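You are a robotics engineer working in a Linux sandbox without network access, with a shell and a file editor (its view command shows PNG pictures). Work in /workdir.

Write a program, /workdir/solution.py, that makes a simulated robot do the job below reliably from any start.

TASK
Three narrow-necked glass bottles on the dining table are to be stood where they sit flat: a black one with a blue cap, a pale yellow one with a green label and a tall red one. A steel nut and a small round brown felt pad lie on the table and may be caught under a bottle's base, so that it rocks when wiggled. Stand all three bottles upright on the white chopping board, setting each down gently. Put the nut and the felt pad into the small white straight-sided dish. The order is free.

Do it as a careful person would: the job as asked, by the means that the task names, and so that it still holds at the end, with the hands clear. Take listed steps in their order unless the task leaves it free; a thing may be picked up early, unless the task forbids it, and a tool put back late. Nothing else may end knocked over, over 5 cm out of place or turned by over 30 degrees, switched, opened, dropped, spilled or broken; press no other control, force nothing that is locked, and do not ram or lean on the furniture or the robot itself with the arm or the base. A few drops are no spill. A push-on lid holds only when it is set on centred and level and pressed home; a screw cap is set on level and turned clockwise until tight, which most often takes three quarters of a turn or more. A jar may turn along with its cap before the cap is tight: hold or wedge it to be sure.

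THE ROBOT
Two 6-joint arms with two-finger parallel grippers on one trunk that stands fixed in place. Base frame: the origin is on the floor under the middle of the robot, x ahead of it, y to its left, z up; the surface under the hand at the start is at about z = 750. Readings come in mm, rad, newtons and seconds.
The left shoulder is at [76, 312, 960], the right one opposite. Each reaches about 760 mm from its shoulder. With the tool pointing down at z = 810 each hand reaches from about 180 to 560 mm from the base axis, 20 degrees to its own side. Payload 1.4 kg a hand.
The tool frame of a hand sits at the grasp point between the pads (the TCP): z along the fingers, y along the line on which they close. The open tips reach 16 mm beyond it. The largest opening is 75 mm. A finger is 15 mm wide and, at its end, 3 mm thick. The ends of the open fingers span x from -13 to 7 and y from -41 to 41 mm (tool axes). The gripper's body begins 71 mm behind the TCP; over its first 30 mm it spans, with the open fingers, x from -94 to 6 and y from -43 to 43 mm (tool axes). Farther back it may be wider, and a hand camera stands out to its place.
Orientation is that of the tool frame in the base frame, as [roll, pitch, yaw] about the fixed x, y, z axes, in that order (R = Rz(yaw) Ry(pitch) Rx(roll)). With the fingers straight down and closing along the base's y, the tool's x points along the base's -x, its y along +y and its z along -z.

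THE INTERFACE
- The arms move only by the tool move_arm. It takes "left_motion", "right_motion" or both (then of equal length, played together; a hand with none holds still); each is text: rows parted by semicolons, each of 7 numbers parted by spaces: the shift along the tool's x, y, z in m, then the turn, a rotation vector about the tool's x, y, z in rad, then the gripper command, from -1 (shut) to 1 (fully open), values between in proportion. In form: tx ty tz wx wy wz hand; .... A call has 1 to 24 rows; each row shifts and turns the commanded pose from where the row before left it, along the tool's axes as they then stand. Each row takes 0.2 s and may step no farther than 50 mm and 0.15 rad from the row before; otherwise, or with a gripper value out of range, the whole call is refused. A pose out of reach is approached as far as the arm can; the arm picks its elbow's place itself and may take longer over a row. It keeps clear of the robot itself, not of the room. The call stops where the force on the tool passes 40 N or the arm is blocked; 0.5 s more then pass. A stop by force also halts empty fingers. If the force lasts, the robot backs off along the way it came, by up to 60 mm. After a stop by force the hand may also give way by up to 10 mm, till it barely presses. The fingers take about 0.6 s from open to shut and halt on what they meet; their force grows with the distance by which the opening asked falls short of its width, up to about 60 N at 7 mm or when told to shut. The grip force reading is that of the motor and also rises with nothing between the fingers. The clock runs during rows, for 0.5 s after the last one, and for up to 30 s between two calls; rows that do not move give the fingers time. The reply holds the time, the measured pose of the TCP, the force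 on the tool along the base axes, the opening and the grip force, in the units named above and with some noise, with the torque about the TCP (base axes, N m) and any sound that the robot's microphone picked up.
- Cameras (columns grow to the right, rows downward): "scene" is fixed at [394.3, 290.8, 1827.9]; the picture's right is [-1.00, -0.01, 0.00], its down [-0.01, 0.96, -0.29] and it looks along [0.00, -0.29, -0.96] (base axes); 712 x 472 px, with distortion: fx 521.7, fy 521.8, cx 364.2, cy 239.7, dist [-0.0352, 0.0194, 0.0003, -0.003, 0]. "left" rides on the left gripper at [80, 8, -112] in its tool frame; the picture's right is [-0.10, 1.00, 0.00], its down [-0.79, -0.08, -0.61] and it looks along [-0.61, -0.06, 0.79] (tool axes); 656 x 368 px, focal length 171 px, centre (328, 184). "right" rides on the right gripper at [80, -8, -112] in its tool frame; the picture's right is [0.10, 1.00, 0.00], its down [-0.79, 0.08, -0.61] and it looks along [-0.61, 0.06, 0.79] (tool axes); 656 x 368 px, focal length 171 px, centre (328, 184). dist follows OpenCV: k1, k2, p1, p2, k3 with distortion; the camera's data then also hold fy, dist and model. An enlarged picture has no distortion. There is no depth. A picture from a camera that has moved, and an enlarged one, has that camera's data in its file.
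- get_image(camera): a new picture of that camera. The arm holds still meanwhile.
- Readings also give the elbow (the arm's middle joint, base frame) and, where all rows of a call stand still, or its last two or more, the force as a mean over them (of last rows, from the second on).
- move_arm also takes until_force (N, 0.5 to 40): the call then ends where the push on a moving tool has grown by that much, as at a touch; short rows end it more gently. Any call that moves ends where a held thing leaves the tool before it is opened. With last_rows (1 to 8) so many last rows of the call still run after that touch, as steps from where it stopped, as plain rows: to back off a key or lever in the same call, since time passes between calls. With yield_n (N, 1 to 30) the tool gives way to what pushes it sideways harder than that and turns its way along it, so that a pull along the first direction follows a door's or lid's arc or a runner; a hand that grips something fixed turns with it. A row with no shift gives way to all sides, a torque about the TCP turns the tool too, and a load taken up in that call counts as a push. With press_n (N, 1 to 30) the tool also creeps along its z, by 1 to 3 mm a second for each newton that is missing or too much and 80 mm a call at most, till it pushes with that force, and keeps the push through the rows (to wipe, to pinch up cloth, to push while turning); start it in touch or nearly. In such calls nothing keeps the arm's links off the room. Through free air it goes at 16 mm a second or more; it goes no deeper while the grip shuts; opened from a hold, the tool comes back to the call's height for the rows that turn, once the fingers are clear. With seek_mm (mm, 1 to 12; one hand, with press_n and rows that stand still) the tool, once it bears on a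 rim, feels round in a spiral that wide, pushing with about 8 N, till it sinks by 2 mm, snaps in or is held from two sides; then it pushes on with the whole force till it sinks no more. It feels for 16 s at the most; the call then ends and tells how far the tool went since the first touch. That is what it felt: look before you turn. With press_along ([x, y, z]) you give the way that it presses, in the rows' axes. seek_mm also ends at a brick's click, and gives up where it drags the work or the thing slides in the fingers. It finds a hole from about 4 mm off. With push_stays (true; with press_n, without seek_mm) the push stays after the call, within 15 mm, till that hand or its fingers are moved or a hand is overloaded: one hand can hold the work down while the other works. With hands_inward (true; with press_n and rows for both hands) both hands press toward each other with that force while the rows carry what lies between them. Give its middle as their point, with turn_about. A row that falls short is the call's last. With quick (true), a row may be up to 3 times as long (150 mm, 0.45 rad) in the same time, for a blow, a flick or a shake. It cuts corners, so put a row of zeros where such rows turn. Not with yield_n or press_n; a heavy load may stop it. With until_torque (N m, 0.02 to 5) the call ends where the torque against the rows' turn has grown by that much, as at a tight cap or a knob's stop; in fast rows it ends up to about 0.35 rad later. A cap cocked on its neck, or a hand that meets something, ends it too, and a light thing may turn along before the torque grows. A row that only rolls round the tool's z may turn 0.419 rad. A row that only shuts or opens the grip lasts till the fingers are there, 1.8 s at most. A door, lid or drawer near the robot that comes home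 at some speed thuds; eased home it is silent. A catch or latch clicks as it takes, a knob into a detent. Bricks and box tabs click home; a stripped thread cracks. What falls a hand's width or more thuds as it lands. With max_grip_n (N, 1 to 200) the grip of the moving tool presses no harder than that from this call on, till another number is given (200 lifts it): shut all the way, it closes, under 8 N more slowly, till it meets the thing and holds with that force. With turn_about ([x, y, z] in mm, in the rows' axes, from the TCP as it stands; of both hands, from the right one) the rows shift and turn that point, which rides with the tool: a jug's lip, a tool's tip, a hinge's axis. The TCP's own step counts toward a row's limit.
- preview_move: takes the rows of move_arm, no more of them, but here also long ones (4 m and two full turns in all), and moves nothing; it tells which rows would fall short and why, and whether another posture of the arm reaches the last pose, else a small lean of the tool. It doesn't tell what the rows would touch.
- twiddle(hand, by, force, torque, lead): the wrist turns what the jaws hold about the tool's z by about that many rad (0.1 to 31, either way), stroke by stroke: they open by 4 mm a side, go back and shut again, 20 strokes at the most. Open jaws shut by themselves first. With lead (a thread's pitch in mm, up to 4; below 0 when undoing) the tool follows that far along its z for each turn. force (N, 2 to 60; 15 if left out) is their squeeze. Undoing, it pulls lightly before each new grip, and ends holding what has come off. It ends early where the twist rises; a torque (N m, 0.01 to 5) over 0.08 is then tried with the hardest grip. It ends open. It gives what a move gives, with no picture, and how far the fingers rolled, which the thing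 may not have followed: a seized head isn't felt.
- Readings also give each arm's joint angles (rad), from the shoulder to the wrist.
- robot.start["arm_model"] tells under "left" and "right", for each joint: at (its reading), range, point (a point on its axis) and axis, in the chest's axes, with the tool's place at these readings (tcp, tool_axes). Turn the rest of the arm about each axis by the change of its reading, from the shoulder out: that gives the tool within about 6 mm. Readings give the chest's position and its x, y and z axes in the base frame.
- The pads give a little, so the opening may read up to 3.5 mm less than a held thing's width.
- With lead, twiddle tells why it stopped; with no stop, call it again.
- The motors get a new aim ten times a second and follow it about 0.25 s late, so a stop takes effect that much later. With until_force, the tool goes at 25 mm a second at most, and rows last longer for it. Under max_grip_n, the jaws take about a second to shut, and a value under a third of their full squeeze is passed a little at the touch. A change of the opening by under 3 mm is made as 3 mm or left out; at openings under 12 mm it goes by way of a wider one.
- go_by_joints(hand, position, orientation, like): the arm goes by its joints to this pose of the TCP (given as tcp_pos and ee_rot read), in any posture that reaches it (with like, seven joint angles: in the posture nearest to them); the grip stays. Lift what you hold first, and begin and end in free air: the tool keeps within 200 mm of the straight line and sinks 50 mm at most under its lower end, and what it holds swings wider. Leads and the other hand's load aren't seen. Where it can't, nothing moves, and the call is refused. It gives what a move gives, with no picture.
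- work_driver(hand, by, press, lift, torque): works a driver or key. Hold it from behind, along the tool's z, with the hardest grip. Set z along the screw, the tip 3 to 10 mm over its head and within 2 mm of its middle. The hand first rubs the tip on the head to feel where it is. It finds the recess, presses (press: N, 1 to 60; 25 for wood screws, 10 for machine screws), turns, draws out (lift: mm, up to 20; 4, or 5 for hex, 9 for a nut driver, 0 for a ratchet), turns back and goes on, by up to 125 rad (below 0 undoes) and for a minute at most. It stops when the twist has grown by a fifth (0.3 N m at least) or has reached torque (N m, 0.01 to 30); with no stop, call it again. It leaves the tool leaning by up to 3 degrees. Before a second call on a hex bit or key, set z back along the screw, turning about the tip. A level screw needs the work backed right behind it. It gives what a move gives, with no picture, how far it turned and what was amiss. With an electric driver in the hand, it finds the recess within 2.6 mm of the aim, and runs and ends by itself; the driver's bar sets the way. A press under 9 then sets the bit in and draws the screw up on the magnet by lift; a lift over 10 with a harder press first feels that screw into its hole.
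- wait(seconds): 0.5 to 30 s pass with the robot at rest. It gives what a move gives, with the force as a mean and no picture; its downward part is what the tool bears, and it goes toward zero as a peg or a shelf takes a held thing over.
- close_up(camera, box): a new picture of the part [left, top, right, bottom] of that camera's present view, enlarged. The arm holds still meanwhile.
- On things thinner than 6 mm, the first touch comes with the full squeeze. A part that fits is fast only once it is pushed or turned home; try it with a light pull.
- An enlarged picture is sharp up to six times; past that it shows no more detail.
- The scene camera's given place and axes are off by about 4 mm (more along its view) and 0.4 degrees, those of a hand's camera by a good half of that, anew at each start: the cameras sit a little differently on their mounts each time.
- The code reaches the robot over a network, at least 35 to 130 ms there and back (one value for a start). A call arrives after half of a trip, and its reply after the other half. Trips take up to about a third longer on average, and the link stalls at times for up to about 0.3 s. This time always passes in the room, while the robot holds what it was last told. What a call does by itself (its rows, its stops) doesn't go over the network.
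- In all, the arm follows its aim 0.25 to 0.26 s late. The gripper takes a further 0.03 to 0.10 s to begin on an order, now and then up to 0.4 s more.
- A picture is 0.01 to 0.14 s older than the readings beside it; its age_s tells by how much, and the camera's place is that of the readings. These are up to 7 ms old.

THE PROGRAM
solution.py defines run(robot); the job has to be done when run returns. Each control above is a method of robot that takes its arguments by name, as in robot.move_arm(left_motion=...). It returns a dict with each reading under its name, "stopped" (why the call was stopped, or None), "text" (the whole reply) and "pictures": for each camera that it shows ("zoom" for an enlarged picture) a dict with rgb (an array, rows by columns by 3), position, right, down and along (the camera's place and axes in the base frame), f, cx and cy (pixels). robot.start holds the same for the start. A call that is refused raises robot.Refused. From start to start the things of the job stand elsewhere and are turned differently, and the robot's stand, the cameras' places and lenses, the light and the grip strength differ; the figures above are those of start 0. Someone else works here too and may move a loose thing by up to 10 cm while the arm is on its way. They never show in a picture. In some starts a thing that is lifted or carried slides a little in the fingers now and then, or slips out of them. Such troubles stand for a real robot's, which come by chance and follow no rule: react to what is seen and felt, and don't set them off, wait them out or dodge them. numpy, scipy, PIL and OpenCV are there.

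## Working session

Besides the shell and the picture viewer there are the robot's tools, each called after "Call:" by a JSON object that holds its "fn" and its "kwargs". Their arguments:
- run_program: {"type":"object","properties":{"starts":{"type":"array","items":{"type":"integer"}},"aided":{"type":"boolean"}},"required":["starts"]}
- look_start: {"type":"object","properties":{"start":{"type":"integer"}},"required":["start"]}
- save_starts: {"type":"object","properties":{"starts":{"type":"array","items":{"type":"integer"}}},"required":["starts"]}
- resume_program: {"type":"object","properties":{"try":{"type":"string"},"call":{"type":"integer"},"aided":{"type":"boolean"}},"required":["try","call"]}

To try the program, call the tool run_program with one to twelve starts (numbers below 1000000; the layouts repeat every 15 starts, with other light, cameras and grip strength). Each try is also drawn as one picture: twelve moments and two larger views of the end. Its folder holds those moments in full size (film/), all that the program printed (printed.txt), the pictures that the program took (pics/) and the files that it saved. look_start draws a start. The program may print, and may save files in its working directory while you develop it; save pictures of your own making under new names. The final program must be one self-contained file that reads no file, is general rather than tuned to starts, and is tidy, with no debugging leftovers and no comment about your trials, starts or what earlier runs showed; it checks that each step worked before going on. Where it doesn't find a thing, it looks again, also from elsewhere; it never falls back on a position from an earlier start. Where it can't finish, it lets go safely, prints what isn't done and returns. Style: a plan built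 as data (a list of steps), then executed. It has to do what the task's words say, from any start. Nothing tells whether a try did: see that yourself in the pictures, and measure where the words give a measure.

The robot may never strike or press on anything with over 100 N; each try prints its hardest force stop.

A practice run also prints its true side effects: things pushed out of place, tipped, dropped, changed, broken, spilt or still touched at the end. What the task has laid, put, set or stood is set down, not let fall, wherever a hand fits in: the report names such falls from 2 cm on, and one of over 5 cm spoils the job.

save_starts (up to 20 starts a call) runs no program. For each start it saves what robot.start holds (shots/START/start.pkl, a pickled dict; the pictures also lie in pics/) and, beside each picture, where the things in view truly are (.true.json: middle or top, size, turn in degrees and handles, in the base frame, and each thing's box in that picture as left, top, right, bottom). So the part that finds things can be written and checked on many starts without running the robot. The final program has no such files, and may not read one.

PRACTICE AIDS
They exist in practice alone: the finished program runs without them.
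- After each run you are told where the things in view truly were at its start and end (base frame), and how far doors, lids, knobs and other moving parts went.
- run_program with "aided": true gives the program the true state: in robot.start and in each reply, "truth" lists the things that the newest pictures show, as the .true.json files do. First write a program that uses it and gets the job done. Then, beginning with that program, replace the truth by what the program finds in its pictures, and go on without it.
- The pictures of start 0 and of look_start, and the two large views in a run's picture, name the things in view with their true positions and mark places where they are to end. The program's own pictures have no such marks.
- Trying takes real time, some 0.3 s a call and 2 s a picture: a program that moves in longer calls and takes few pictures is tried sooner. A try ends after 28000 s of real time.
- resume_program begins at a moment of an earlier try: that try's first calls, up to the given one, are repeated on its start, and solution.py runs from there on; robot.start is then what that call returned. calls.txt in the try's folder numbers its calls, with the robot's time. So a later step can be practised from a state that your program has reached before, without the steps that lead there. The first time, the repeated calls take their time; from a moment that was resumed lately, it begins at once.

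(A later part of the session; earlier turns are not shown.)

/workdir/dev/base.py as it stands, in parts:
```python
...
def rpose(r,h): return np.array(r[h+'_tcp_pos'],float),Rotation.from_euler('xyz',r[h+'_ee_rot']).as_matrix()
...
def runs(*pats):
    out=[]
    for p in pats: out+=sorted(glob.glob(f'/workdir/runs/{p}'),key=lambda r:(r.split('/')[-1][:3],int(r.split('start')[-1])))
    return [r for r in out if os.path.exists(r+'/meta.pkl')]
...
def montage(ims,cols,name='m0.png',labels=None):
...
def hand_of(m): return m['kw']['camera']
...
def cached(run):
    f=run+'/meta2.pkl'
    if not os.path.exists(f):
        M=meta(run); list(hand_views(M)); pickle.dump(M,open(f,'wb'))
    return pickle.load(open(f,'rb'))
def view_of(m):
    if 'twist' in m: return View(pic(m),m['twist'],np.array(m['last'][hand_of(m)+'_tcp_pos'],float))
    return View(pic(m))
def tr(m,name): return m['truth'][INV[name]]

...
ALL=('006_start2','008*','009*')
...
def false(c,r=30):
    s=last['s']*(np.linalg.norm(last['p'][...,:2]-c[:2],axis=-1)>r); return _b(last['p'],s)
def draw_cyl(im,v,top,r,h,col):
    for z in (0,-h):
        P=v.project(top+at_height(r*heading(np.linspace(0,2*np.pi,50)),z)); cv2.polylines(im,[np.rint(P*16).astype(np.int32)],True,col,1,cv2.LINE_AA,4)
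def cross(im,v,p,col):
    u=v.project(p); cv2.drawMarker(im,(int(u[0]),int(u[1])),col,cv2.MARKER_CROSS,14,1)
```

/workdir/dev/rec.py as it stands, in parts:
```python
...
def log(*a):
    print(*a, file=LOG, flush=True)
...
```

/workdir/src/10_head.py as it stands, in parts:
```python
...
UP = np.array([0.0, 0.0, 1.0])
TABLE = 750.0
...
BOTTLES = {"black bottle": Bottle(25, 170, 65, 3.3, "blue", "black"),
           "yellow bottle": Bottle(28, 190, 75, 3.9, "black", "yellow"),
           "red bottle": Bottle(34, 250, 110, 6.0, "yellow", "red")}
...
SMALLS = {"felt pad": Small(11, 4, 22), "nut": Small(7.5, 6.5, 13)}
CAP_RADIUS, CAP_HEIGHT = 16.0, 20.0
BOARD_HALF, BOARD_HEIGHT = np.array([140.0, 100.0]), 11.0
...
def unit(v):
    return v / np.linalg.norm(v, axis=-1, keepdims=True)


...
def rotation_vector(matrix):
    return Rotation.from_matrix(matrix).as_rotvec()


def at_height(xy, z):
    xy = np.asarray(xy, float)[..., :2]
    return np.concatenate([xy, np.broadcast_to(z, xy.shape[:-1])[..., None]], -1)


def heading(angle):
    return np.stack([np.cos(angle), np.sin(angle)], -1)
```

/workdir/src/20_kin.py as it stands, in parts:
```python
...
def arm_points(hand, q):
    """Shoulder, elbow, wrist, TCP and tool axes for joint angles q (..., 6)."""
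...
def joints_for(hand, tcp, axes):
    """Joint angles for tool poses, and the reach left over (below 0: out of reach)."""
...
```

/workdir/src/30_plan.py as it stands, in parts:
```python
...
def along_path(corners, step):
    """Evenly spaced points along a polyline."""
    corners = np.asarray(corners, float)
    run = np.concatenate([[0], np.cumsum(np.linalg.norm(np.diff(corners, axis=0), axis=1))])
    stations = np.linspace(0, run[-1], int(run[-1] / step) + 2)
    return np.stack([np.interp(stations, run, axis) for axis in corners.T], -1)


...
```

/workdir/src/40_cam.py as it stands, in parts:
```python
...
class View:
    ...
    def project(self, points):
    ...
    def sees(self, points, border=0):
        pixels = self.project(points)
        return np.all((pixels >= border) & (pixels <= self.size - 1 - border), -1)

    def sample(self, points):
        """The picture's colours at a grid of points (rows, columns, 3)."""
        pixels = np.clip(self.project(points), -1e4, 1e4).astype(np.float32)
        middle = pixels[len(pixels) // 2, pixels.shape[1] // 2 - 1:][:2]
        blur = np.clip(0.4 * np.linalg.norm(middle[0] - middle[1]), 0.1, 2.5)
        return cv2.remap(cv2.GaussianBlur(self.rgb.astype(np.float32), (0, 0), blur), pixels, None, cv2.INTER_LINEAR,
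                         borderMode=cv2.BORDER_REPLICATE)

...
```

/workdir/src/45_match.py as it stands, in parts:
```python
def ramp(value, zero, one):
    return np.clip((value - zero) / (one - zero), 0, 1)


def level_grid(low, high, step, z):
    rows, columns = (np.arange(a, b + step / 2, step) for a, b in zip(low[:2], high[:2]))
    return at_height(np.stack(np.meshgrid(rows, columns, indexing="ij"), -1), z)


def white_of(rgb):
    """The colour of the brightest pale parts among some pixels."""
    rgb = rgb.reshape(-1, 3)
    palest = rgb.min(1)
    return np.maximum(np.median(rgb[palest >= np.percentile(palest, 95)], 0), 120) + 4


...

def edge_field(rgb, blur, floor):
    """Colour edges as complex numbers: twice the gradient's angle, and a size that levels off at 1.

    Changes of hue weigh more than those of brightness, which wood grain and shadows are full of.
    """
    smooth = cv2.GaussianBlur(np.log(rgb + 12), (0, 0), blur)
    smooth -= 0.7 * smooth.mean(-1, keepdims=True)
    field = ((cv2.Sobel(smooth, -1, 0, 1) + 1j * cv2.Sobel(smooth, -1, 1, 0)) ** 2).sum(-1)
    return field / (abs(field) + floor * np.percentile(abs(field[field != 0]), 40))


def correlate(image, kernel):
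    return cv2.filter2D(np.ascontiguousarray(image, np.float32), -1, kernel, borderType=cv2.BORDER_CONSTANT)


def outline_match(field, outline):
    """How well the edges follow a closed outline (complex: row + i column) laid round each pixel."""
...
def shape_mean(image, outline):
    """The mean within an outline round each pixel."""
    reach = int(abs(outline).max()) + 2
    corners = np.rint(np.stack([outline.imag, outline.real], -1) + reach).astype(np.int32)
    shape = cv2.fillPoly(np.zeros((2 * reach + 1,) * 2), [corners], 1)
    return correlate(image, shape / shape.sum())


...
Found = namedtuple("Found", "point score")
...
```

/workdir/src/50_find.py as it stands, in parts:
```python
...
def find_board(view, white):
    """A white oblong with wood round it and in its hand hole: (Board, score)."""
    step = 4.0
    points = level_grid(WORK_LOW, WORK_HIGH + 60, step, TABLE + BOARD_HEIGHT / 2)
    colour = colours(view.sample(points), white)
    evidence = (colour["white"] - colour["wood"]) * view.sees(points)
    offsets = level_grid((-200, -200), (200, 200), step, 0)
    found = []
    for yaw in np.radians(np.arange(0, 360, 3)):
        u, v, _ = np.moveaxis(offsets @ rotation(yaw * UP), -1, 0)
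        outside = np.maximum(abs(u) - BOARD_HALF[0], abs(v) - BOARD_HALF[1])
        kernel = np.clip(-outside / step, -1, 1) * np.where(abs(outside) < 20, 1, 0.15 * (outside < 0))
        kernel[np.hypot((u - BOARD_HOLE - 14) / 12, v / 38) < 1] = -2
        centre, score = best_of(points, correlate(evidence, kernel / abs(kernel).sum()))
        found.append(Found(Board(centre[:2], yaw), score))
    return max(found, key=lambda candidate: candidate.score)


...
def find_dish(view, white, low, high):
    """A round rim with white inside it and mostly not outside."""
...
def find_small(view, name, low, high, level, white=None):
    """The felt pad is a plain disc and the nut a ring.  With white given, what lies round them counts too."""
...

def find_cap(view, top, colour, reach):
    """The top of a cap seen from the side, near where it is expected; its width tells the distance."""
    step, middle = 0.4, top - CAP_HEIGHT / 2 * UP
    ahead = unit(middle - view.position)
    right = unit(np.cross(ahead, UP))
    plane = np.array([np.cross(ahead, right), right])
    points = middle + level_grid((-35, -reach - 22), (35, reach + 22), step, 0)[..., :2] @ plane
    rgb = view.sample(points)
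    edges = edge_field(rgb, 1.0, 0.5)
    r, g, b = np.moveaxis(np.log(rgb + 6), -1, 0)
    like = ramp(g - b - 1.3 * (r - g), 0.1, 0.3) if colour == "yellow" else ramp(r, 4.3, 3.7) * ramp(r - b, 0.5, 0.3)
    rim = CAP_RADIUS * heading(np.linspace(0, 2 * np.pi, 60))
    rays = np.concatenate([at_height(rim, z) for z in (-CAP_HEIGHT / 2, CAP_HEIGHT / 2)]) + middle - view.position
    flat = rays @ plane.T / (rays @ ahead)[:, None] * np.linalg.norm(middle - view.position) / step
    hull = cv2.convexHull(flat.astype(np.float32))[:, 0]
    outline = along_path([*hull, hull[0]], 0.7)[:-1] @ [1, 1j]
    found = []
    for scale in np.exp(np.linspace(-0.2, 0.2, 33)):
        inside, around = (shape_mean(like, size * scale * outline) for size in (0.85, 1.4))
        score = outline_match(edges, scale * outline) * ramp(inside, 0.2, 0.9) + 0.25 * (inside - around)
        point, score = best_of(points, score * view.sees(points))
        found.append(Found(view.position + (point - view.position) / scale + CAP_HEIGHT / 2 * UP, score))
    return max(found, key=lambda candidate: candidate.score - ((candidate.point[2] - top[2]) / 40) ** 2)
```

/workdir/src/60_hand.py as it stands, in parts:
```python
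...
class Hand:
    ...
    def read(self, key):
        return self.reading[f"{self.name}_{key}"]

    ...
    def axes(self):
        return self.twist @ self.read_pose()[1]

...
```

View /workdir/m0.png

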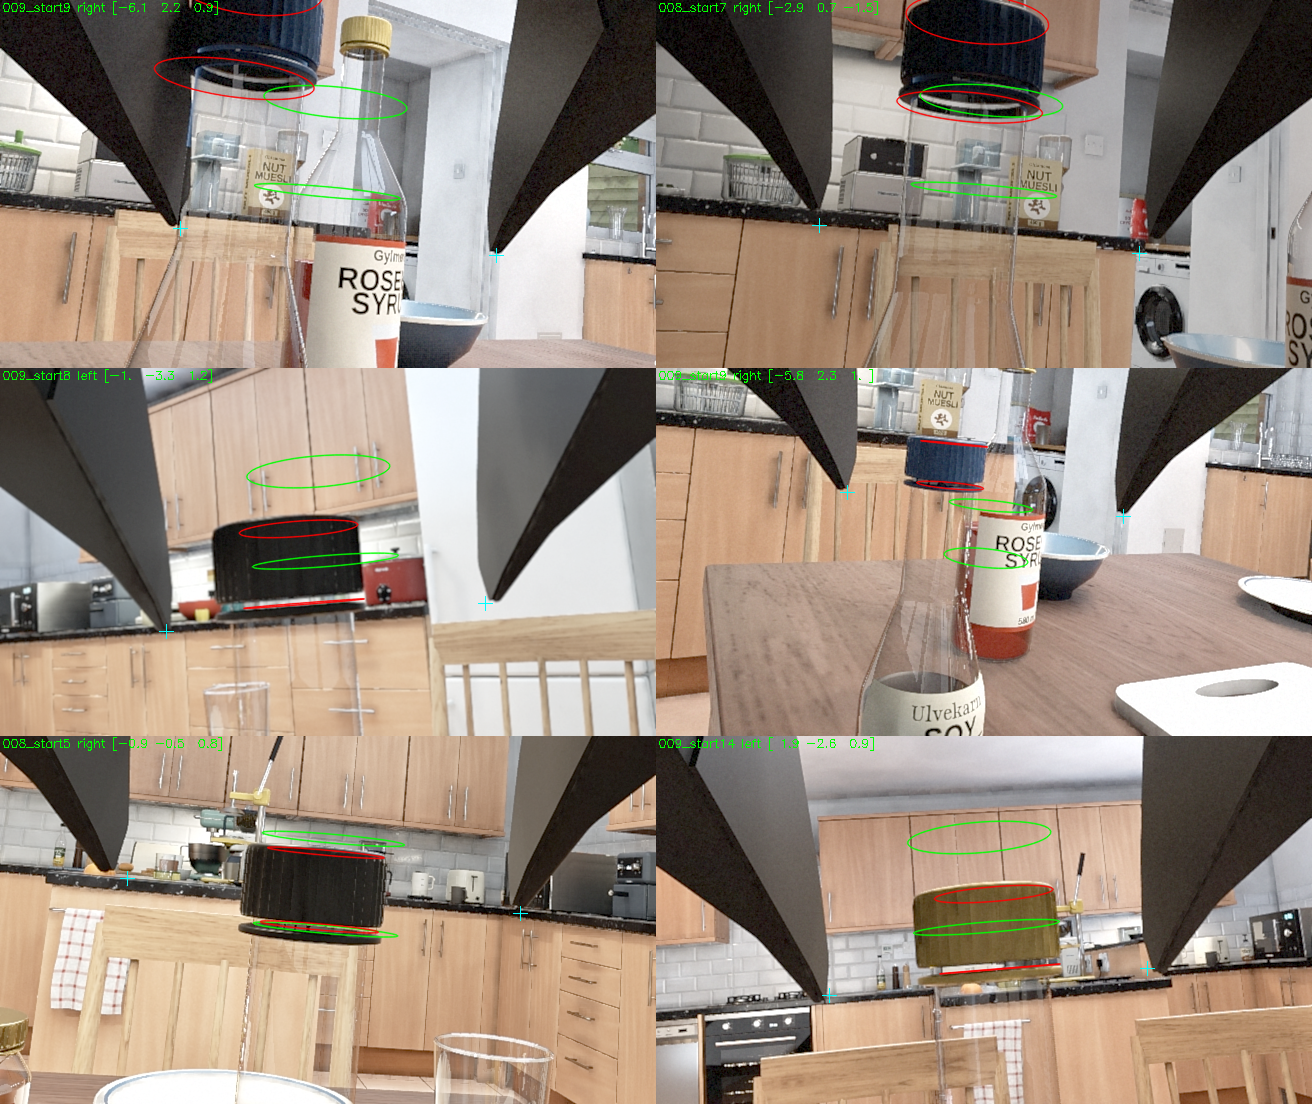

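```bash
cd /workdir && sed -i 's/CAP_RADIUS, CAP_HEIGHT = 16.0, 20.0/CAP_RADIUS, CAP_HEIGHT = 15.7, 16.3/' src/10_head.py && python3 - <<'E'
p='/workdir/src/50_find.py'; s=open(p).read()
s=s.replace("level_grid((-35, -reach - 22), (35, reach + 22), step, 0)","level_grid((-reach - 15, -reach - 22), (reach + 15, reach + 22), step, 0)")
s=s.replace("return max(found, key=lambda candidate: candidate.score - ((candidate.point[2] - top[2]) / 40) ** 2)","return max(found, key=lambda candidate: candidate.score)")
open(p,'w').write(s)
E
cat > dev/t_cap.py <<'E'
exec(open('dev/base.py').read())
rng=np.random.default_rng(0); rows=[]; line=[]
for run in runs(*ALL):
    M=cached(run); out=[]; prev=None
    for m in M:
        if 'twist' in m and m['call']=='close_up' and m['tag'][0] in ('cap_far','cap_near','cap_at'):
            n=m['tag'][1]; t=tr(m,n); top=at_height(t['centre'],t['foot_top_z'][1]); v=view_of(m); far=m['tag'][0]=='cap_far'
            f=find_cap(v,top+rng.normal(size=3)*[4,4,1] if far else prev,BOTTLES[n].cap_colour,40 if far else 15); prev=f.point
            d=unit(at_height(top-v.position,0)); e=f.point-top; h=hand_of(m)
            rows.append(dict(run=run,n=m['n'],hand=h,kind=m['tag'][0],name=n,score=f.score,e=e,loc=np.array([e@d,e@np.cross(UP,d),e[2]]),pose=rpose(m['last'],h),twist=m['twist']))
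pickle.dump(rows,open('/tmp/cap.pkl','wb'))
A=np.array([r['loc'] for r in rows]).reshape(-1,3,3); S=np.array([r['score'] for r in rows]).reshape(-1,3)
print('scores',np.sort(S,0)[:4].T); print('far-near',(A[:,0]-A[:,1]).mean(0),(A[:,0]-A[:,1]).std(0),'at-near',(A[:,2]-A[:,1]).mean(0),(A[:,2]-A[:,1]).std(0),'near',A[:,1].mean(0),A[:,1].std(0))
for i in range(len(A)):
    if abs(A[i]-A[i,1]).max()>6: print(rows[3*i]['run'][-7:],rows[3*i]['n'],rows[3*i]['name'][:3],S[i],A[i].round().ravel())
E
python3 dev/t_cap.py
```

```text
scores [[0.7  0.78 0.82 0.83]
 [0.46 0.6  0.74 0.86]
 [0.41 0.55 0.61 0.84]]
far-near [-1.89 -0.72 -2.52] [16.14  2.25  2.37] at-near [-8.25  0.01 -0.67] [9.   1.66 1.87] near [8.5  2.28 2.51] [7.22 4.71 9.08]
_start2 14 yel [1.04 1.03 1.01] [-10.  -1.   1.   2.  -0.   3.  -5.  -0.   2.]
_start2 41 red [1.02 0.98 0.98] [-0.  2. -7.  7.  3. -3. -0.  2. -5.]
_start2 71 bla [1.01 0.98 1.01] [ 1.  3. -7. 12.  3. -4.  2.  2. -5.]
_start1 15 yel [1.02 1.03 1.08] [-5.  1.  5. 15.  0. 10. -3.  2.  4.]
_start3 13 yel [0.99 1.03 1.  ] [2. 2. 3. 8. 2. 6. 5. 2. 5.]
_start3 38 bla [1.02 0.99 0.98] [-8. -8.  7.  7. -5. 10. -8. -6.  5.]
_start4 13 yel [1.02 0.93 1.03] [  8.   0. -10.  10.  -0.  -9.  -3.   1. -10.]
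_start4 40 red [0.99 0.98 1.03] [ 0. -3. -8. 21. -1. -6.  2. -2. -6.]
_start4 67 bla [1.02 0.94 0.99] [ 8.  3. -6.  6.  2. -5. -1.  3. -7.]
_start5 13 yel [0.99 1.02 1.03] [12.  4. -3. 14.  3. -3.  3.  3. -2.]
_start5 38 bla [1.   1.02 1.  ] [-9. -6.  6. 18. -7. 10. -3. -4.  9.]
_start5 64 red [0.95 1.02 0.99] [ -0.  -1.   8.  -3.   4.   9. -12.   2.   4.]
_start6 15 bla [1.03 1.05 1.01] [-10.   9.   8.   6.   9.  11.   2.  10.  12.]
_start7 15 bla [1.   1.   0.84] [-4.  7. 15. 27.  6. 21.  1.  5. 18.]
_start7 41 yel [1.01 1.02 0.99] [-10.  -0.   6.  -2.  -6.   9.  -1.  -3.   9.]
_start7 64 yel [1.01 1.04 0.99] [-7. -6.  6. -2. -4.  9. -8.  0.  5.]
_start7 90 red [0.97 1.04 0.96] [11. -1. -4. 13. -2. -1.  6. -1. -3.]
_start8 13 bla [1.03 1.05 1.01] [-3.  7.  8. 11.  6. 11.  9.  7. 12.]
_start8 40 yel [1.   0.97 1.03] [  2.   7. -13.  18.  11. -14.  -1.   8. -11.]
_start9 16 bla [1.01 0.46 0.41] [12. 20. 21.  6. 21. 26. 32. 22. 28.]
_start9 67 red [0.98 0.99 1.04] [  6.   3. -14.  13.   4. -12.  11.   4. -11.]
start10 14 yel [0.7  0.74 1.01] [35. -1. -3. 13.  4.  2. -7.  5.  1.]
start10 40 bla [1.02 0.95 0.96] [ 7.  1. -2. 14.  3. -2.  3.  2. -2.]
start11 12 bla [1.01 1.02 1.  ] [-7.  5.  7. 15.  4. 10.  3.  8. 10.]
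start11 42 yel [0.99 0.99 1.02] [ 37.   2.  -9.   4.   4.  -2. -13.   4.  -3.]
start11 66 yel [0.99 0.96 1.03] [ 35.   1. -10.  -2.   6.  -2. -10.   4.  -3.]
start12 13 yel [1.   1.06 1.03] [-2.  4.  3.  4.  2.  8. -6.  2.  4.]
start13 15 yel [0.78 0.86 1.02] [37. -4.  3.  3.  1.  7. -0. -0.  7.]
start13 43 red [1.03 1.04 0.96] [-3.  0.  3.  5.  3.  5. -0.  1.  4.]
start13 70 bla [1.02 1.01 1.02] [ 5. -1.  5. 16. -1.  5. -0.  0.  4.]
start14 15 bla [1.05 1.04 1.  ] [-4.  1.  6.  9. -1.  9.  5.  0. 10.]
start14 47 yel [0.92 0.99 1.01] [ 36.   8. -13.  11.   9.  -6.  -8.   8.  -6.]
start15 15 bla [1.02 0.98 1.01] [  0.   1.  -9.   7.   2.  -8.  -4.   1. -10.]
start15 41 yel [0.83 0.86 1.03] [ 31.   7. -10.  12.   8.  -4.  -9.   8.  -4.]
start15 68 red [1.   0.98 1.05] [ -3.   0. -11.  20.   4. -10.   1.   2.  -8.]
start16 17 yel [1.06 1.04 1.1 ] [20.  1.  8. -5. -2.  3.  1. -2.  3.]
start16 49 bla [1.01 1.   1.02] [10.  2.  2. 13.  1.  2.  2.  0.  1.]
start16 75 red [1.01 1.02 1.02] [ 2. -4. -1.  8. -3.  3.  2. -0.  1.]
start21 40 yel [0.82 0.96 1.04] [40. -4.  4. 20. -3.  9.  4. -3.  9.]
start21 71 red [1.04 1.01 0.61] [30.  5.  6.  3.  2.  4.  7. -2.  5.]
```

```bash
cd /workdir && python3 - <<'E'
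p='/workdir/src/45_match.py'; s=open(p).read()
s=s.replace('''def edge_field(rgb, blur, floor):''','''def edge_field(rgb, blur, floor, thin=1):''')
s=s.replace('''    return field / (abs(field) + floor * np.percentile(abs(field[field != 0]), 40))
''','''    strongest = cv2.dilate(abs(field), np.ones((thin, thin)))
    return field / (strongest + floor * np.percentile(abs(field[field != 0]), 40))
''')
s=s.replace('''    Changes of hue weigh more than those of brightness, which wood grain and shadows are full of.
''','''    Changes of hue weigh more than those of brightness, which wood grain and shadows are full of,
    and an edge is dimmed by any stronger one within a window that is thin pixels wide.
''')
open(p,'w').write(s)
p='/workdir/src/50_find.py'; s=open(p).read()
s=s.replace("edges = edge_field(rgb, 1.0, 0.5)","edges = edge_field(rgb, 1.4, 0.5, 5)")
s=s.replace("+ 0.25 * (inside - around)","+ 0.15 * (inside - around)")
open(p,'w').write(s)
E
python3 dev/t_cap.py | cut -c1-120
```

```text
scores [[0.47 0.53 0.55 0.61]
 [0.42 0.43 0.54 0.57]
 [0.34 0.46 0.48 0.64]]
far-near [ 0.23 -0.72 -2.02] [16.7   2.34  2.39] at-near [-6.81  0.05 -0.36] [10.51  1.54  1.73] near [6.64 2.3  1.86] [
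_start2 14 yel [0.76 0.77 0.71] [-8. -1.  1.  7.  1.  3. -2. -0.  3.]
_start2 41 red [0.81 0.71 0.75] [ -0.   2.  -7.   0.   3.  -5. -10.   4.  -7.]
_start2 71 bla [0.81 0.73 0.7 ] [ 7.  4. -4. 18.  1. -5.  8.  3. -3.]
_start1 15 yel [0.74 0.74 0.84] [ 0.  1.  5. 11.  1.  9.  4.  2.  7.]
_start3 13 yel [0.73 0.85 0.72] [-1.  2.  3. -1.  2.  5.  6.  2.  6.]
_start3 38 bla [0.8  0.78 0.71] [-6. -8.  7.  9. -5. 10. -1. -6.  8.]
_start3 63 red [0.71 0.74 0.73] [30. -1.  5.  6.  1. 10. -4. -1.  8.]
_start4 40 red [0.71 0.69 0.72] [ 31.  -5. -11.   5.  -2.  -6.  -0.  -2.  -7.]
_start5 13 yel [0.67 0.78 0.75] [35.  2. -6. 13.  3. -2. -0.  3. -3.]
_start5 38 bla [0.75 0.75 0.72] [-9. -6.  6.  9. -5.  9. -6. -4.  7.]
_start5 64 red [0.75 0.76 0.68] [ 22.   1.  11.  -8.   4.   7. -11.   2.   5.]
_start6 15 bla [0.83 0.8  0.72] [ -6.  10.   7.   7.   8.  11. -17.   7.   5.]
_start7 41 yel [0.77 0.77 0.7 ] [-18.   1.   7.   7.  -5.   9.  -7.  -3.   7.]
_start7 90 red [0.72 0.75 0.74] [ 8. -1. -3.  6. -2. -3. 19.  0. -0.]
_start8 13 bla [0.8  0.83 0.75] [-0.  7.  7. 18.  7. 11.  3.  7.  9.]
_start8 40 yel [0.74 0.73 0.78] [ -0.   7. -12.  15.   8. -13.   2.   8. -11.]
_start8 68 red [0.77 0.68 0.82] [  6.   1. -15.  28.   1. -14.   3.   1. -13.]
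_start9 16 bla [0.73 0.42 0.34] [12. 20. 22.  9. 21. 22. -3. 20. 21.]
_start9 67 red [0.74 0.71 0.83] [  6.   2. -13.  25.   6. -12.  17.   5. -11.]
start10 14 yel [0.47 0.57 0.77] [23.  1. -2.  9.  5.  2. -2.  5.  2.]
start10 40 bla [0.79 0.74 0.7 ] [ 4.  1. -2. 18.  5. -2. -2.  2. -3.]
start11 12 bla [0.75 0.78 0.69] [-2.  5.  6. 14.  4.  9.  2.  8. 10.]
start11 42 yel [0.66 0.76 0.75] [ 25.   1.  -8.   4.   4.  -3. -22.   5.  -5.]
start11 66 yel [0.7  0.75 0.77] [ 29.   1.  -9.   4.   5.  -3. -21.   5.  -5.]
start11 96 red [0.74 0.66 0.73] [-18.  -3.  -8.   1.  -1.  -6.  -2.  -1.  -7.]
start12 13 yel [0.74 0.83 0.72] [-2.  4.  3. -2.  2.  6.  8.  1.  9.]
start13 15 yel [0.53 0.65 0.74] [40. -4.  3.  8.  0.  7.  2. -1.  7.]
start13 70 bla [0.77 0.74 0.8 ] [-15.  -3.   4.  17.  -1.   5.   0.   0.   4.]
start14 15 bla [0.84 0.75 0.7 ] [ 4.  1.  5. 17.  0. 10.  3.  1.  8.]
start14 47 yel [0.63 0.69 0.73] [ 27.   7. -12.   8.   9.  -6.  -5.   8.  -5.]
start14 74 red [0.69 0.67 0.83] [  2.   0. -15.  -2.   2. -13.  12.   1. -11.]
start15 41 yel [0.55 0.54 0.72] [23.  7. -9.  2.  9. -3. -8.  8. -4.]
start15 68 red [0.7  0.73 0.79] [  2.   0. -11.  18.   4. -10.  -4.   2.  -9.]
start16 17 yel [0.82 0.8  0.85] [20.  1.  8. -7. -3.  3. 10. -3.  8.]
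start16 49 bla [0.76 0.76 0.83] [13.  2.  2. 23. -0.  2.  5.  0.  1.]
start21 40 yel [0.61 0.7  0.72] [43. -4.  3. 11. -2.  9.  9. -3. 10.]
```

```bash
cd /workdir && cat > dev/t.py <<'E'
exec(open('dev/base.py').read())
rows=pickle.load(open('/tmp/cap.pkl','rb'))
ims=[];lab=[]
for run,n in (('008_start3',63),('009_start8',71),('008_start6',21),('009_start11',42),('009_start11',48),('009_start13',15),('009_start13',70),('009_start10',14)):
    r=[r for r in rows if r['run'].endswith(run) and r['n']==n][0]
    M=cached(r['run']); m=[m for m in M if m['n']==n][0]; nm=m['tag'][1]; t=tr(m,nm); top=at_height(t['centre'],t['foot_top_z'][1]); v=view_of(m)
    p=top+r['e']; im=np.clip(255*(v.rgb/255.)**.6,0,255).astype(np.uint8); u=v.project(p-9*UP); w=abs(v.project(p+v.axes[0]*26)-v.project(p))[0]
    draw_cyl(im,v,p,CAP_RADIUS,CAP_HEIGHT,(255,0,0)); im=cv2.resize(cv2.getRectSubPix(im,(int(2*w),int(1.6*w)),tuple(u)),(350,280))
    ims.append(im[::-1,::-1]); lab.append(f"{run} {r['kind']} {r['loc'].round()}")
montage(ims,4,labels=lab)
E
python3 dev/t.py
```

```text
(no output)
```

View /workdir/m0.png

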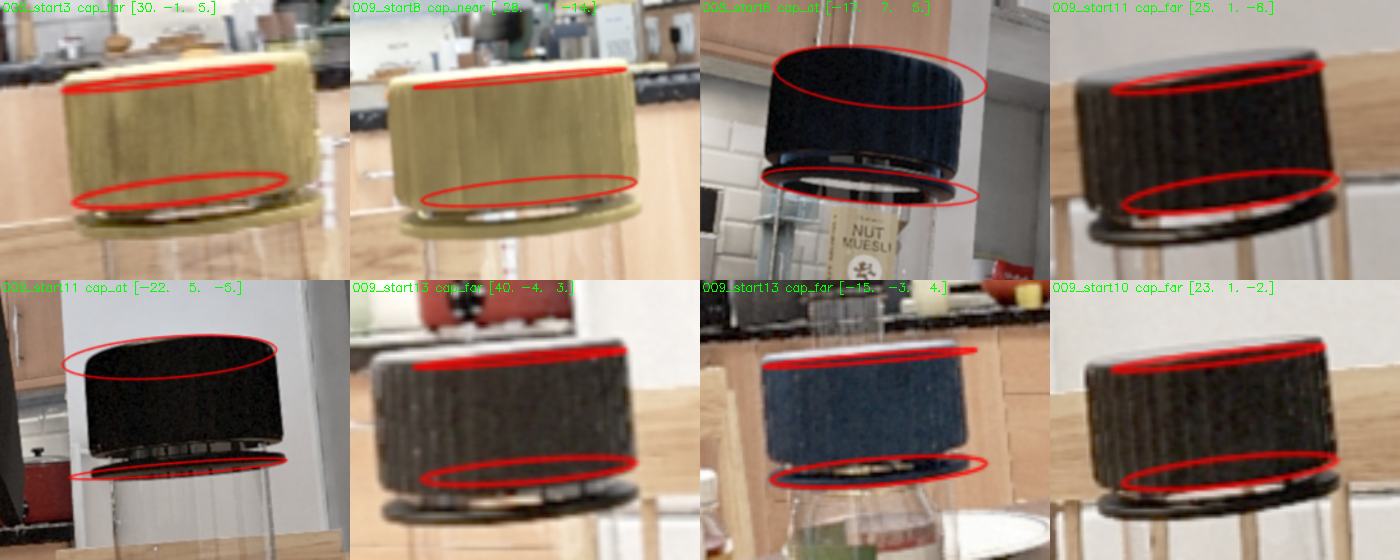

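```bash
cd /workdir && python3 - <<'E'
p='/workdir/src/50_find.py'; s=open(p).read()
a=s.index("def find_cap")
s=s[:a]+'''def find_cap(view, top, colour, reach):
    """The top of a cap seen from the side, near where it is expected; its width tells the distance."""
    step, middle = 0.4, top - CAP_HEIGHT / 2 * UP
    ahead = unit(middle - view.position)
    right = unit(np.cross(ahead, UP))
    plane = np.array([np.cross(ahead, right), right])
    points = middle + level_grid((-reach - 15, -reach - 25), (reach + 15, reach + 25), step, 0)[..., :2] @ plane
    rgb = view.sample(points)
    r, g, b = np.moveaxis(np.log(rgb + 6), -1, 0)
    like = ramp(g - b - 1.3 * (r - g), 0.1, 0.3) if colour == "yellow" else ramp(r, 4.3, 3.7) * ramp(r - b, 0.5, 0.3)
    rim = CAP_RADIUS * heading(np.linspace(0, 2 * np.pi, 60))
    rays = np.concatenate([at_height(rim, z) for z in (-CAP_HEIGHT / 2, CAP_HEIGHT / 2)]) + middle - view.position
    flat = rays @ plane.T / (rays @ ahead)[:, None] * np.linalg.norm(middle - view.position) / step
    hull = cv2.convexHull(flat.astype(np.float32))[:, 0]
    outline = along_path([*hull, hull[0]], 0.7)[:-1] @ [1, 1j]
    edges, score = edge_field(rgb, 1.0, 0.5), 0
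    for scale in np.linspace(0.88, 1.16, 8):
        inside, around = (shape_mean(like, size * scale * outline) for size in (0.85, 1.4))
        score = np.maximum(score, outline_match(edges, scale * outline) * ramp(inside, 0.2, 0.9) + (inside - around) / 4)
    score[:, :50] = score[:, -50:] = score[:20] = score[-20:] = 0
    row, column = np.unravel_index((score * view.sees(points)).argmax(), score.shape)
    band = slice(row - 10, row + 11)
    sharpness = np.sqrt(np.median(np.maximum(0, -squared_gradient(rgb, 1.0).real[band]), 0))
    rise = np.convolve(like[band].mean(0), np.repeat([1, -1], 5) / 5, "same")
    sides = []
    for side in (-1, 1):
        columns = np.clip(column + side * np.arange(28, 54), 0, len(rise) - 1)
        sides.append(points[row, columns[(np.sqrt(sharpness) * (0.4 - side * rise))[columns].argmax()]])
    ray = np.mean(sides, 0) - view.position
    distance = CAP_RADIUS / np.sin(np.arccos(unit(ray) @ unit(sides[0] - view.position)))
    return Found(view.position + distance * unit(ray) + CAP_HEIGHT / 2 * UP, score[row, column])
'''
open(p,'w').write(s)
p='/workdir/src/45_match.py'; s=open(p).read()
a=s.index("def edge_field"); b=s.index("def correlate")
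s=s[:a]+'''def squared_gradient(rgb, blur):
    """The colour gradient (row + i column), squared; hue weighs more than brightness, which shadows change."""
    smooth = cv2.GaussianBlur(np.log(rgb + 12), (0, 0), blur)
    smooth -= 0.7 * smooth.mean(-1, keepdims=True)
    return ((cv2.Sobel(smooth, -1, 0, 1) + 1j * cv2.Sobel(smooth, -1, 1, 0)) ** 2).sum(-1)


def edge_field(rgb, blur, floor):
    """Squared gradients whose size levels off at 1, from floor times the common size on."""
    field = squared_gradient(rgb, blur)
    return field / (abs(field) + floor * np.percentile(abs(field), 40) + 1e-5)


'''+s[b:]
open(p,'w').write(s)
E
python3 dev/t_cap.py | cut -c1-150
```

```text
scores [[0.67 0.73 0.74 0.83]
 [0.45 0.59 0.78 0.85]
 [0.4  0.53 0.6  0.89]]
far-near [ 2.85 -0.46 -1.98] [6.12 2.18 1.38] at-near [ 0.15 -0.16 -0.75] [6.03 1.58 1.72] near [-0.23  2.31  2.24] [6.78 4.45 8.6 ]
_start3 38 bla [1.02 1.   1.01] [  1.  -8.   7. -27.  -2.   8.  -2.  -6.   7.]
_start5 13 yel [0.98 1.02 1.02] [ 1.  4. -2.  7.  3. -2.  2.  3. -2.]
_start8 40 yel [0.99 0.97 1.03] [  7.   7. -13.  -2.   9. -12.  -2.   8. -11.]
_start9 16 bla [1.   0.45 0.4 ] [16. 20. 21.  8. 21. 25. -7. 20. 17.]
_start9 42 yel [1.02 0.59 0.53] [ 0.  1. 18. -7. -0. 18. -5. -0. 18.]
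start14 47 yel [0.86 0.98 1.01] [-2.  9. -8. -9.  9. -5. -7.  8. -6.]
start15 41 yel [0.83 0.85 0.95] [-5.  8. -6. 19.  8. -4. -8.  8. -4.]
start16 17 yel [1.06 1.04 1.09] [18.  0.  8. 10. -2.  8. 10. -3.  7.]
start16 49 bla [1.   1.   1.02] [11.  2.  2.  3.  1.  2.  5.  0.  1.]
```

```bash
cd /workdir && cat > dev/t_small.py <<'E'
exec(open('dev/base.py').read())
rng=np.random.default_rng(0); rows=[]; ims=[]; lab=[]
for run in runs(*ALL):
    M=cached(run)
    for m in M:
        if 'twist' in m and m['call']=='close_up' and m['tag'][0] in ('small_far','small_near','small_down','dish_over'):
            k,n=m['tag']; v=view_of(m); h=hand_of(m)
            if k=='dish_over': n='dish'
            t=tr(m,n); c=at_height(t['centre'],t['foot_top_z'][1])
            if not v.sees(c,20): continue
            r={'small_far':40,'dish_over':40}.get(k,22)
            if n=='dish': f=find_dish(v,white_of(v.rgb),c[:2]-r,c[:2]+r)
            else: f=find_small(v,n,c[:2]-r,c[:2]+r,TABLE)
            F=false(f.point,8 if n!='dish' else 15)
            rows.append(dict(run=run,n=m['n'],hand=h,kind=k,name=n,score=f.score,false=F.score,e=f.point-c,c=c,cam=v.position,pose=rpose(m['last'],h),twist=m['twist']))
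            if f.score<.7 or f.score-F.score<.2:
                im=np.clip(255*(v.rgb/255.)**.55,0,255).astype(np.uint8); draw_cyl(im,v,f.point,SMALLS[n].radius if n!='dish' else 42,0,(255,0,0)); cross(im,v,c,(0,255,0))
                ims.append(cv2.resize(im[::-1,::-1],(320,180),interpolation=cv2.INTER_AREA)); lab.append(f'{run[-7:]} {k} {n[:3]} {f.score:.2f}/{F.score:.2f}')
pickle.dump(rows,open('/tmp/small.pkl','wb'))
for k in ('small_far','small_near','small_down','dish_over'):
  for n in (*SMALLS,'dish'):
    R=[r for r in rows if r['kind']==k and r['name']==n]
    if R: print(k,n,len(R),np.sort([r['score'] for r in R])[:5],np.sort([r['false'] for r in R])[-3:],np.std([r['e'][:2] for r in R],0))
print(len(ims)); montage(ims[:20],5,labels=lab)
E
python3 dev/t_small.py
```

```text
small_far felt pad 19 [0.2  0.33 0.62 0.64 0.69] [0.27 0.3  0.31] [10.38  7.52]
small_far nut 18 [0.87 0.9  0.9  0.91 0.91] [0.4  0.43 0.57] [2.78 6.23]
small_near felt pad 18 [0.21 0.23 0.28 0.41 0.6 ] [0.28 0.31 0.39] [4.39 8.07]
small_near nut 15 [0.41 0.87 0.87 0.88 0.88] [0.32 0.34 0.36] [4.06 9.48]
small_down felt pad 17 [0.22 0.25 0.34 0.53 0.55] [0.26 0.26 0.29] [6.65 7.45]
small_down nut 15 [0.3  0.66 0.82 0.82 0.83] [0.38 0.39 0.39] [2.7 8.2]
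dish_over dish 30 [0.37 0.41 0.45 0.46 0.49] [0.18 0.19 0.23] [3.72 8.46]
50
```

View /workdir/m0.png

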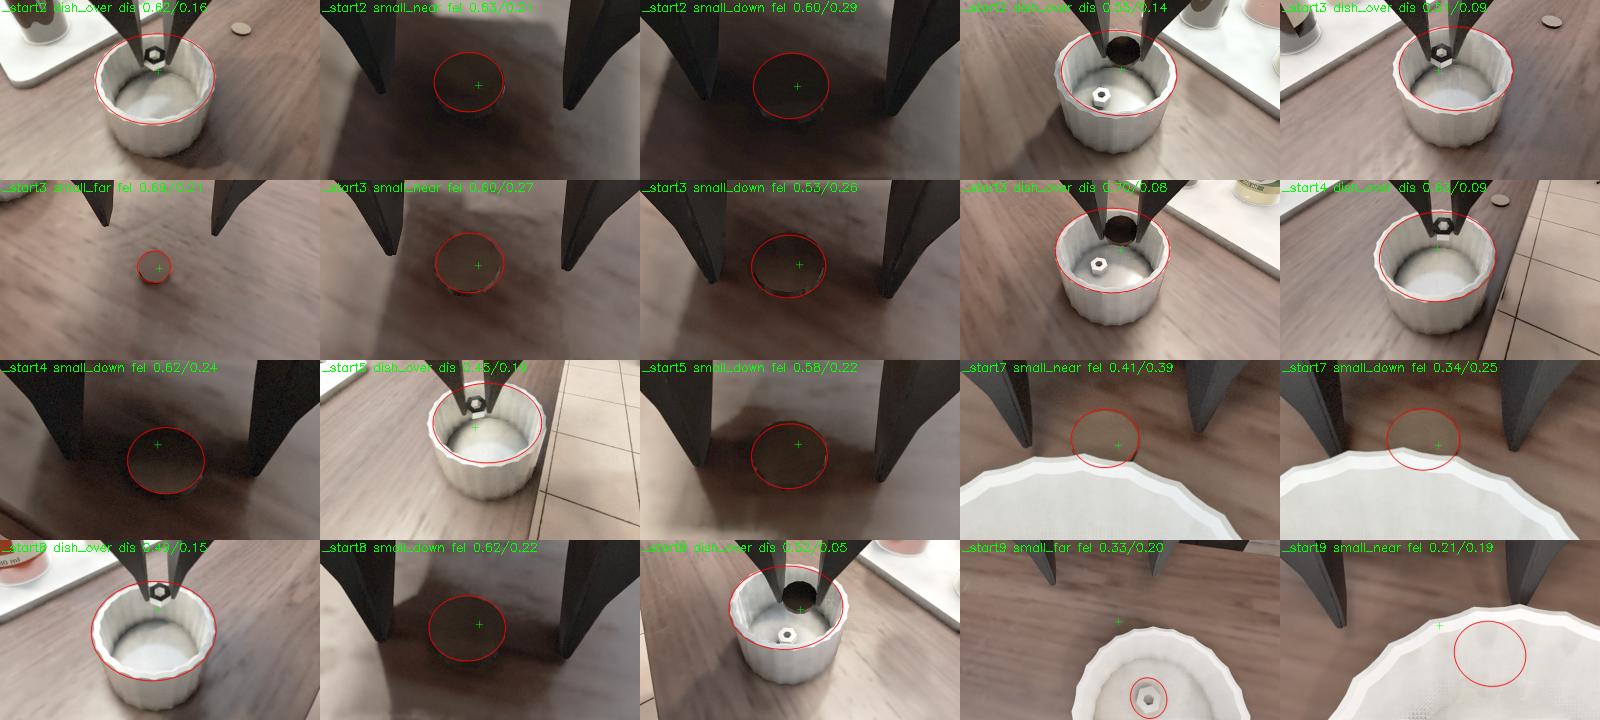

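```bash
cd /workdir && cat > dev/t.py <<'E'
exec(open('dev/base.py').read())
C=[r for r in pickle.load(open('/tmp/cap.pkl','rb')) if r['score']>.8]
S=[r for r in pickle.load(open('/tmp/small.pkl','rb')) if r['score']>.5 and r['kind']!='dish_over']
import collections
G=collections.defaultdict(list)
for r in C+S: G[r['run'],r['hand']].append(r)
def resid(x,h,rs,mode):
    out=[];pos=[]
    for r in rs:
        p,R=r['pose']; q=joints_for(h,p,R)[0]
        p2,R2=arm_points(h,q+x[:6])[3:]
        if mode>=1: p2=p2+x[6:9]
        if mode>=2: p2=p2+R2@x[9:12]
        out+=list(rotation_vector(R2@R.T@r['twist'].T)/.01)
        d=p2-p+r['e']
        if 'cam' in r:
            ray=unit(r['c']-r['cam']); d=d-ray*(d@ray); w=d/2
        else:
            ray=unit(at_height(R[:,2],0)); w=(d-.6*ray*(d@ray))/2
        out+=list(w); pos.append(2*w)
    return np.r_[out,x[:6]/.05,x[6:]/15],np.array(pos)
for mode in (0,1,2):
    P=[];A=[]
    for (run,h),rs in G.items():
        if len(rs)<8: continue
        x=least_squares(lambda x:resid(x,h,rs,mode)[0],np.zeros(12),loss='soft_l1').x
        f,pos=resid(x,h,rs,mode); P+=list(pos); A+=list(f[:-12].reshape(-1,6)[:,:3]*.573)
        if mode==1: print(run[-7:],h[0],len(rs),np.degrees(x[:6]).round(1),x[6:9].round(),pos.std(0).round(1))
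    print('mode',mode,np.sqrt(np.mean(np.square(P),0)),np.sqrt(np.mean(np.square(A),0)))
# pivot regression for caps
for back in (0,60,120,166,220):
    E=[r['e']+(r['twist']-np.eye(3))@(r['pose'][1]@[44*back/166,0,back]) for r in C]; print(back,np.mean(E,0),np.std(E,0))
E
python3 dev/t.py
```

```text
mode 0 [2.45 2.53 2.5 ] [0.46 0.37 1.24]
_start2 l 9 [ 0.   0.4  0.1 -1.3 -1.2  3.4] [-5. -1.  4.] [0.3 0.6 1. ]
_start3 l 9 [-0.5  0.4  0.6  1.   1.3  1.4] [9. 1. 3.] [2.1 3.3 0.7]
_start4 l 9 [ 0.3  0.2 -0.9 -0.5 -1.4 -0.7] [-5.  5. -1.] [1.1 1.  1.2]
_start5 l 9 [-0.5  0.   0.4  0.8  1.6  0.2] [ 7. -2. -2.] [0.8 1.4 1. ]
_start7 r 9 [ 0.   3.   1.2 -2.3 -2.   1.4] [ 3.  8. 14.] [1.4 2.2 2.3]
_start7 l 8 [ 1.  -0.8  1.5 -1.8 -2.2 -1. ] [-4.  2.  1.] [1.7 1.2 1.3]
_start8 l 9 [-0.  -0.6 -1.2 -1.   1.9  0.7] [-13.  -6.  -4.] [1.1 1.5 1. ]
_start9 l 13 [-0.9 -0.3  2.8 -6.   1.7  0.7] [-10.  -1.  12.] [1.3 1.6 0.9]
start10 l 11 [-0.6  0.2  0.1 -1.4  2.3 -0.5] [-6. -1. -0.] [0.4 1.2 1.1]
start11 r 8 [ 0.2  0.1  0.6  0.6 -0.5 -2.5] [ 7.  2. -0.] [1.  0.9 0.8]
start11 l 9 [-0.1  1.7 -1.8 -1.2  1.2  1.3] [-8. -1.  4.] [0.5 1.  1.4]
start13 l 8 [-0.5  0.5  0.2 -0.4  2.  -1.4] [-0. -1. -1.] [0.8 0.8 1.2]
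start14 l 9 [-0.1  1.4 -0.3 -3.6  2.3  1.5] [-15.  -6.   9.] [0.8 1.3 2.1]
start15 l 15 [-0.2  1.  -0.3 -3.   0.6  1. ] [-10.  -1.   3.] [1.4 2.3 1.2]
start16 l 12 [ 0.7  0.6  0.5 -0.3 -1.3 -1.8] [-1.  2.  4.] [2.2 1.9 2.1]
start21 l 8 [ 0.1  1.2 -0.6  0.3  0.1 -2.9] [4. 1. 2.] [2.  2.7 0.7]
mode 1 [1.36 1.78 1.35] [0.38 0.35 1.23]
mode 2 [0.97 1.61 1.17] [0.37 0.35 1.22]
0 [0.42 1.25 0.69] [5.16 5.21 7.97]
60 [0.95 1.14 0.65] [5.83 5.44 6.59]
120 [1.49 1.03 0.61] [6.78 6.22 5.24]
166 [1.89 0.95 0.58] [7.63 7.09 4.25]
220 [2.37 0.85 0.54] [8.72 8.29 3.19]
```

```bash
cd /workdir && cat > dev/t.py <<'E'
import re,glob,numpy as np
np.set_printoptions(precision=1,suppress=True,linewidth=200)
D=[]
for f in sorted(glob.glob('runs/00[689]*/log.txt')):
    cur={}
    for l in open(f):
        m=re.match(r'\s*\d+ (\w+)\s+\[([^]]*)\].* w (\S+) (\S+) op (\S+).*\| \[([^]]*)\] (\d+)',l)
        if not m: cur={}; name=l.split()[0]; continue
        cur[m[1]]=(np.array(m[2].split(),float),np.array(m[6].split(),float),int(m[7]),float(m[3]),float(m[4]))
        if m[1]=='back' and 'carried' in cur:
            z0=cur['view'][1][2]; rel=lambda k:cur[k][1]-cur[k][0]
            D.append([cur['lifted'][1][2]-z0,cur['carried'][1][2]-z0,cur['righted'][1][2]-z0,cur['down'][1][2]-z0,cur['lifted'][2],cur['carried'][2],cur['righted'][2],cur['unloaded'][2],*(rel('carried')-rel('lifted')),cur['lifted'][3],cur['down'][4],cur['unloaded'][4],np.linalg.norm(cur['back'][1][:2]-cur['unloaded'][1][:2])])
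D=np.array(D)
for k,n in enumerate('z_lift z_carried z_right z_down tilt_lift tilt_carried tilt_right tilt_unl dx dy dz load borne_down borne_unl shift'.split()): print(n,np.percentile(D[:,k],[0,10,50,90,100]))
E
python3 dev/t.py
```

```text
z_lift [10. 17. 20. 24. 25.]
z_carried [11.  15.1 23.  32.8 37. ]
z_right [12.  16.1 21.  24.9 30. ]
z_down [11.  11.  11.  16.9 20. ]
tilt_lift [0. 0. 1. 2. 3.]
tilt_carried [0. 0. 1. 3. 6.]
tilt_right [0. 0. 1. 2. 3.]
tilt_unl [0. 0. 1. 2. 3.]
dx [-4.8 -3.   0.2  4.2  5.7]
dy [-16.2  -5.    0.2   4.7   9. ]
dz [-5.8 -2.6 -0.6  5.   7.6]
load [3.1 3.3 4.8 7.4 7.7]
borne_down [3.4 3.8 5.  7.6 8.2]
borne_unl [-0.9 -0.5 -0.1  0.5  0.8]
shift [0.  0.  1.  3.2 4.5]
```

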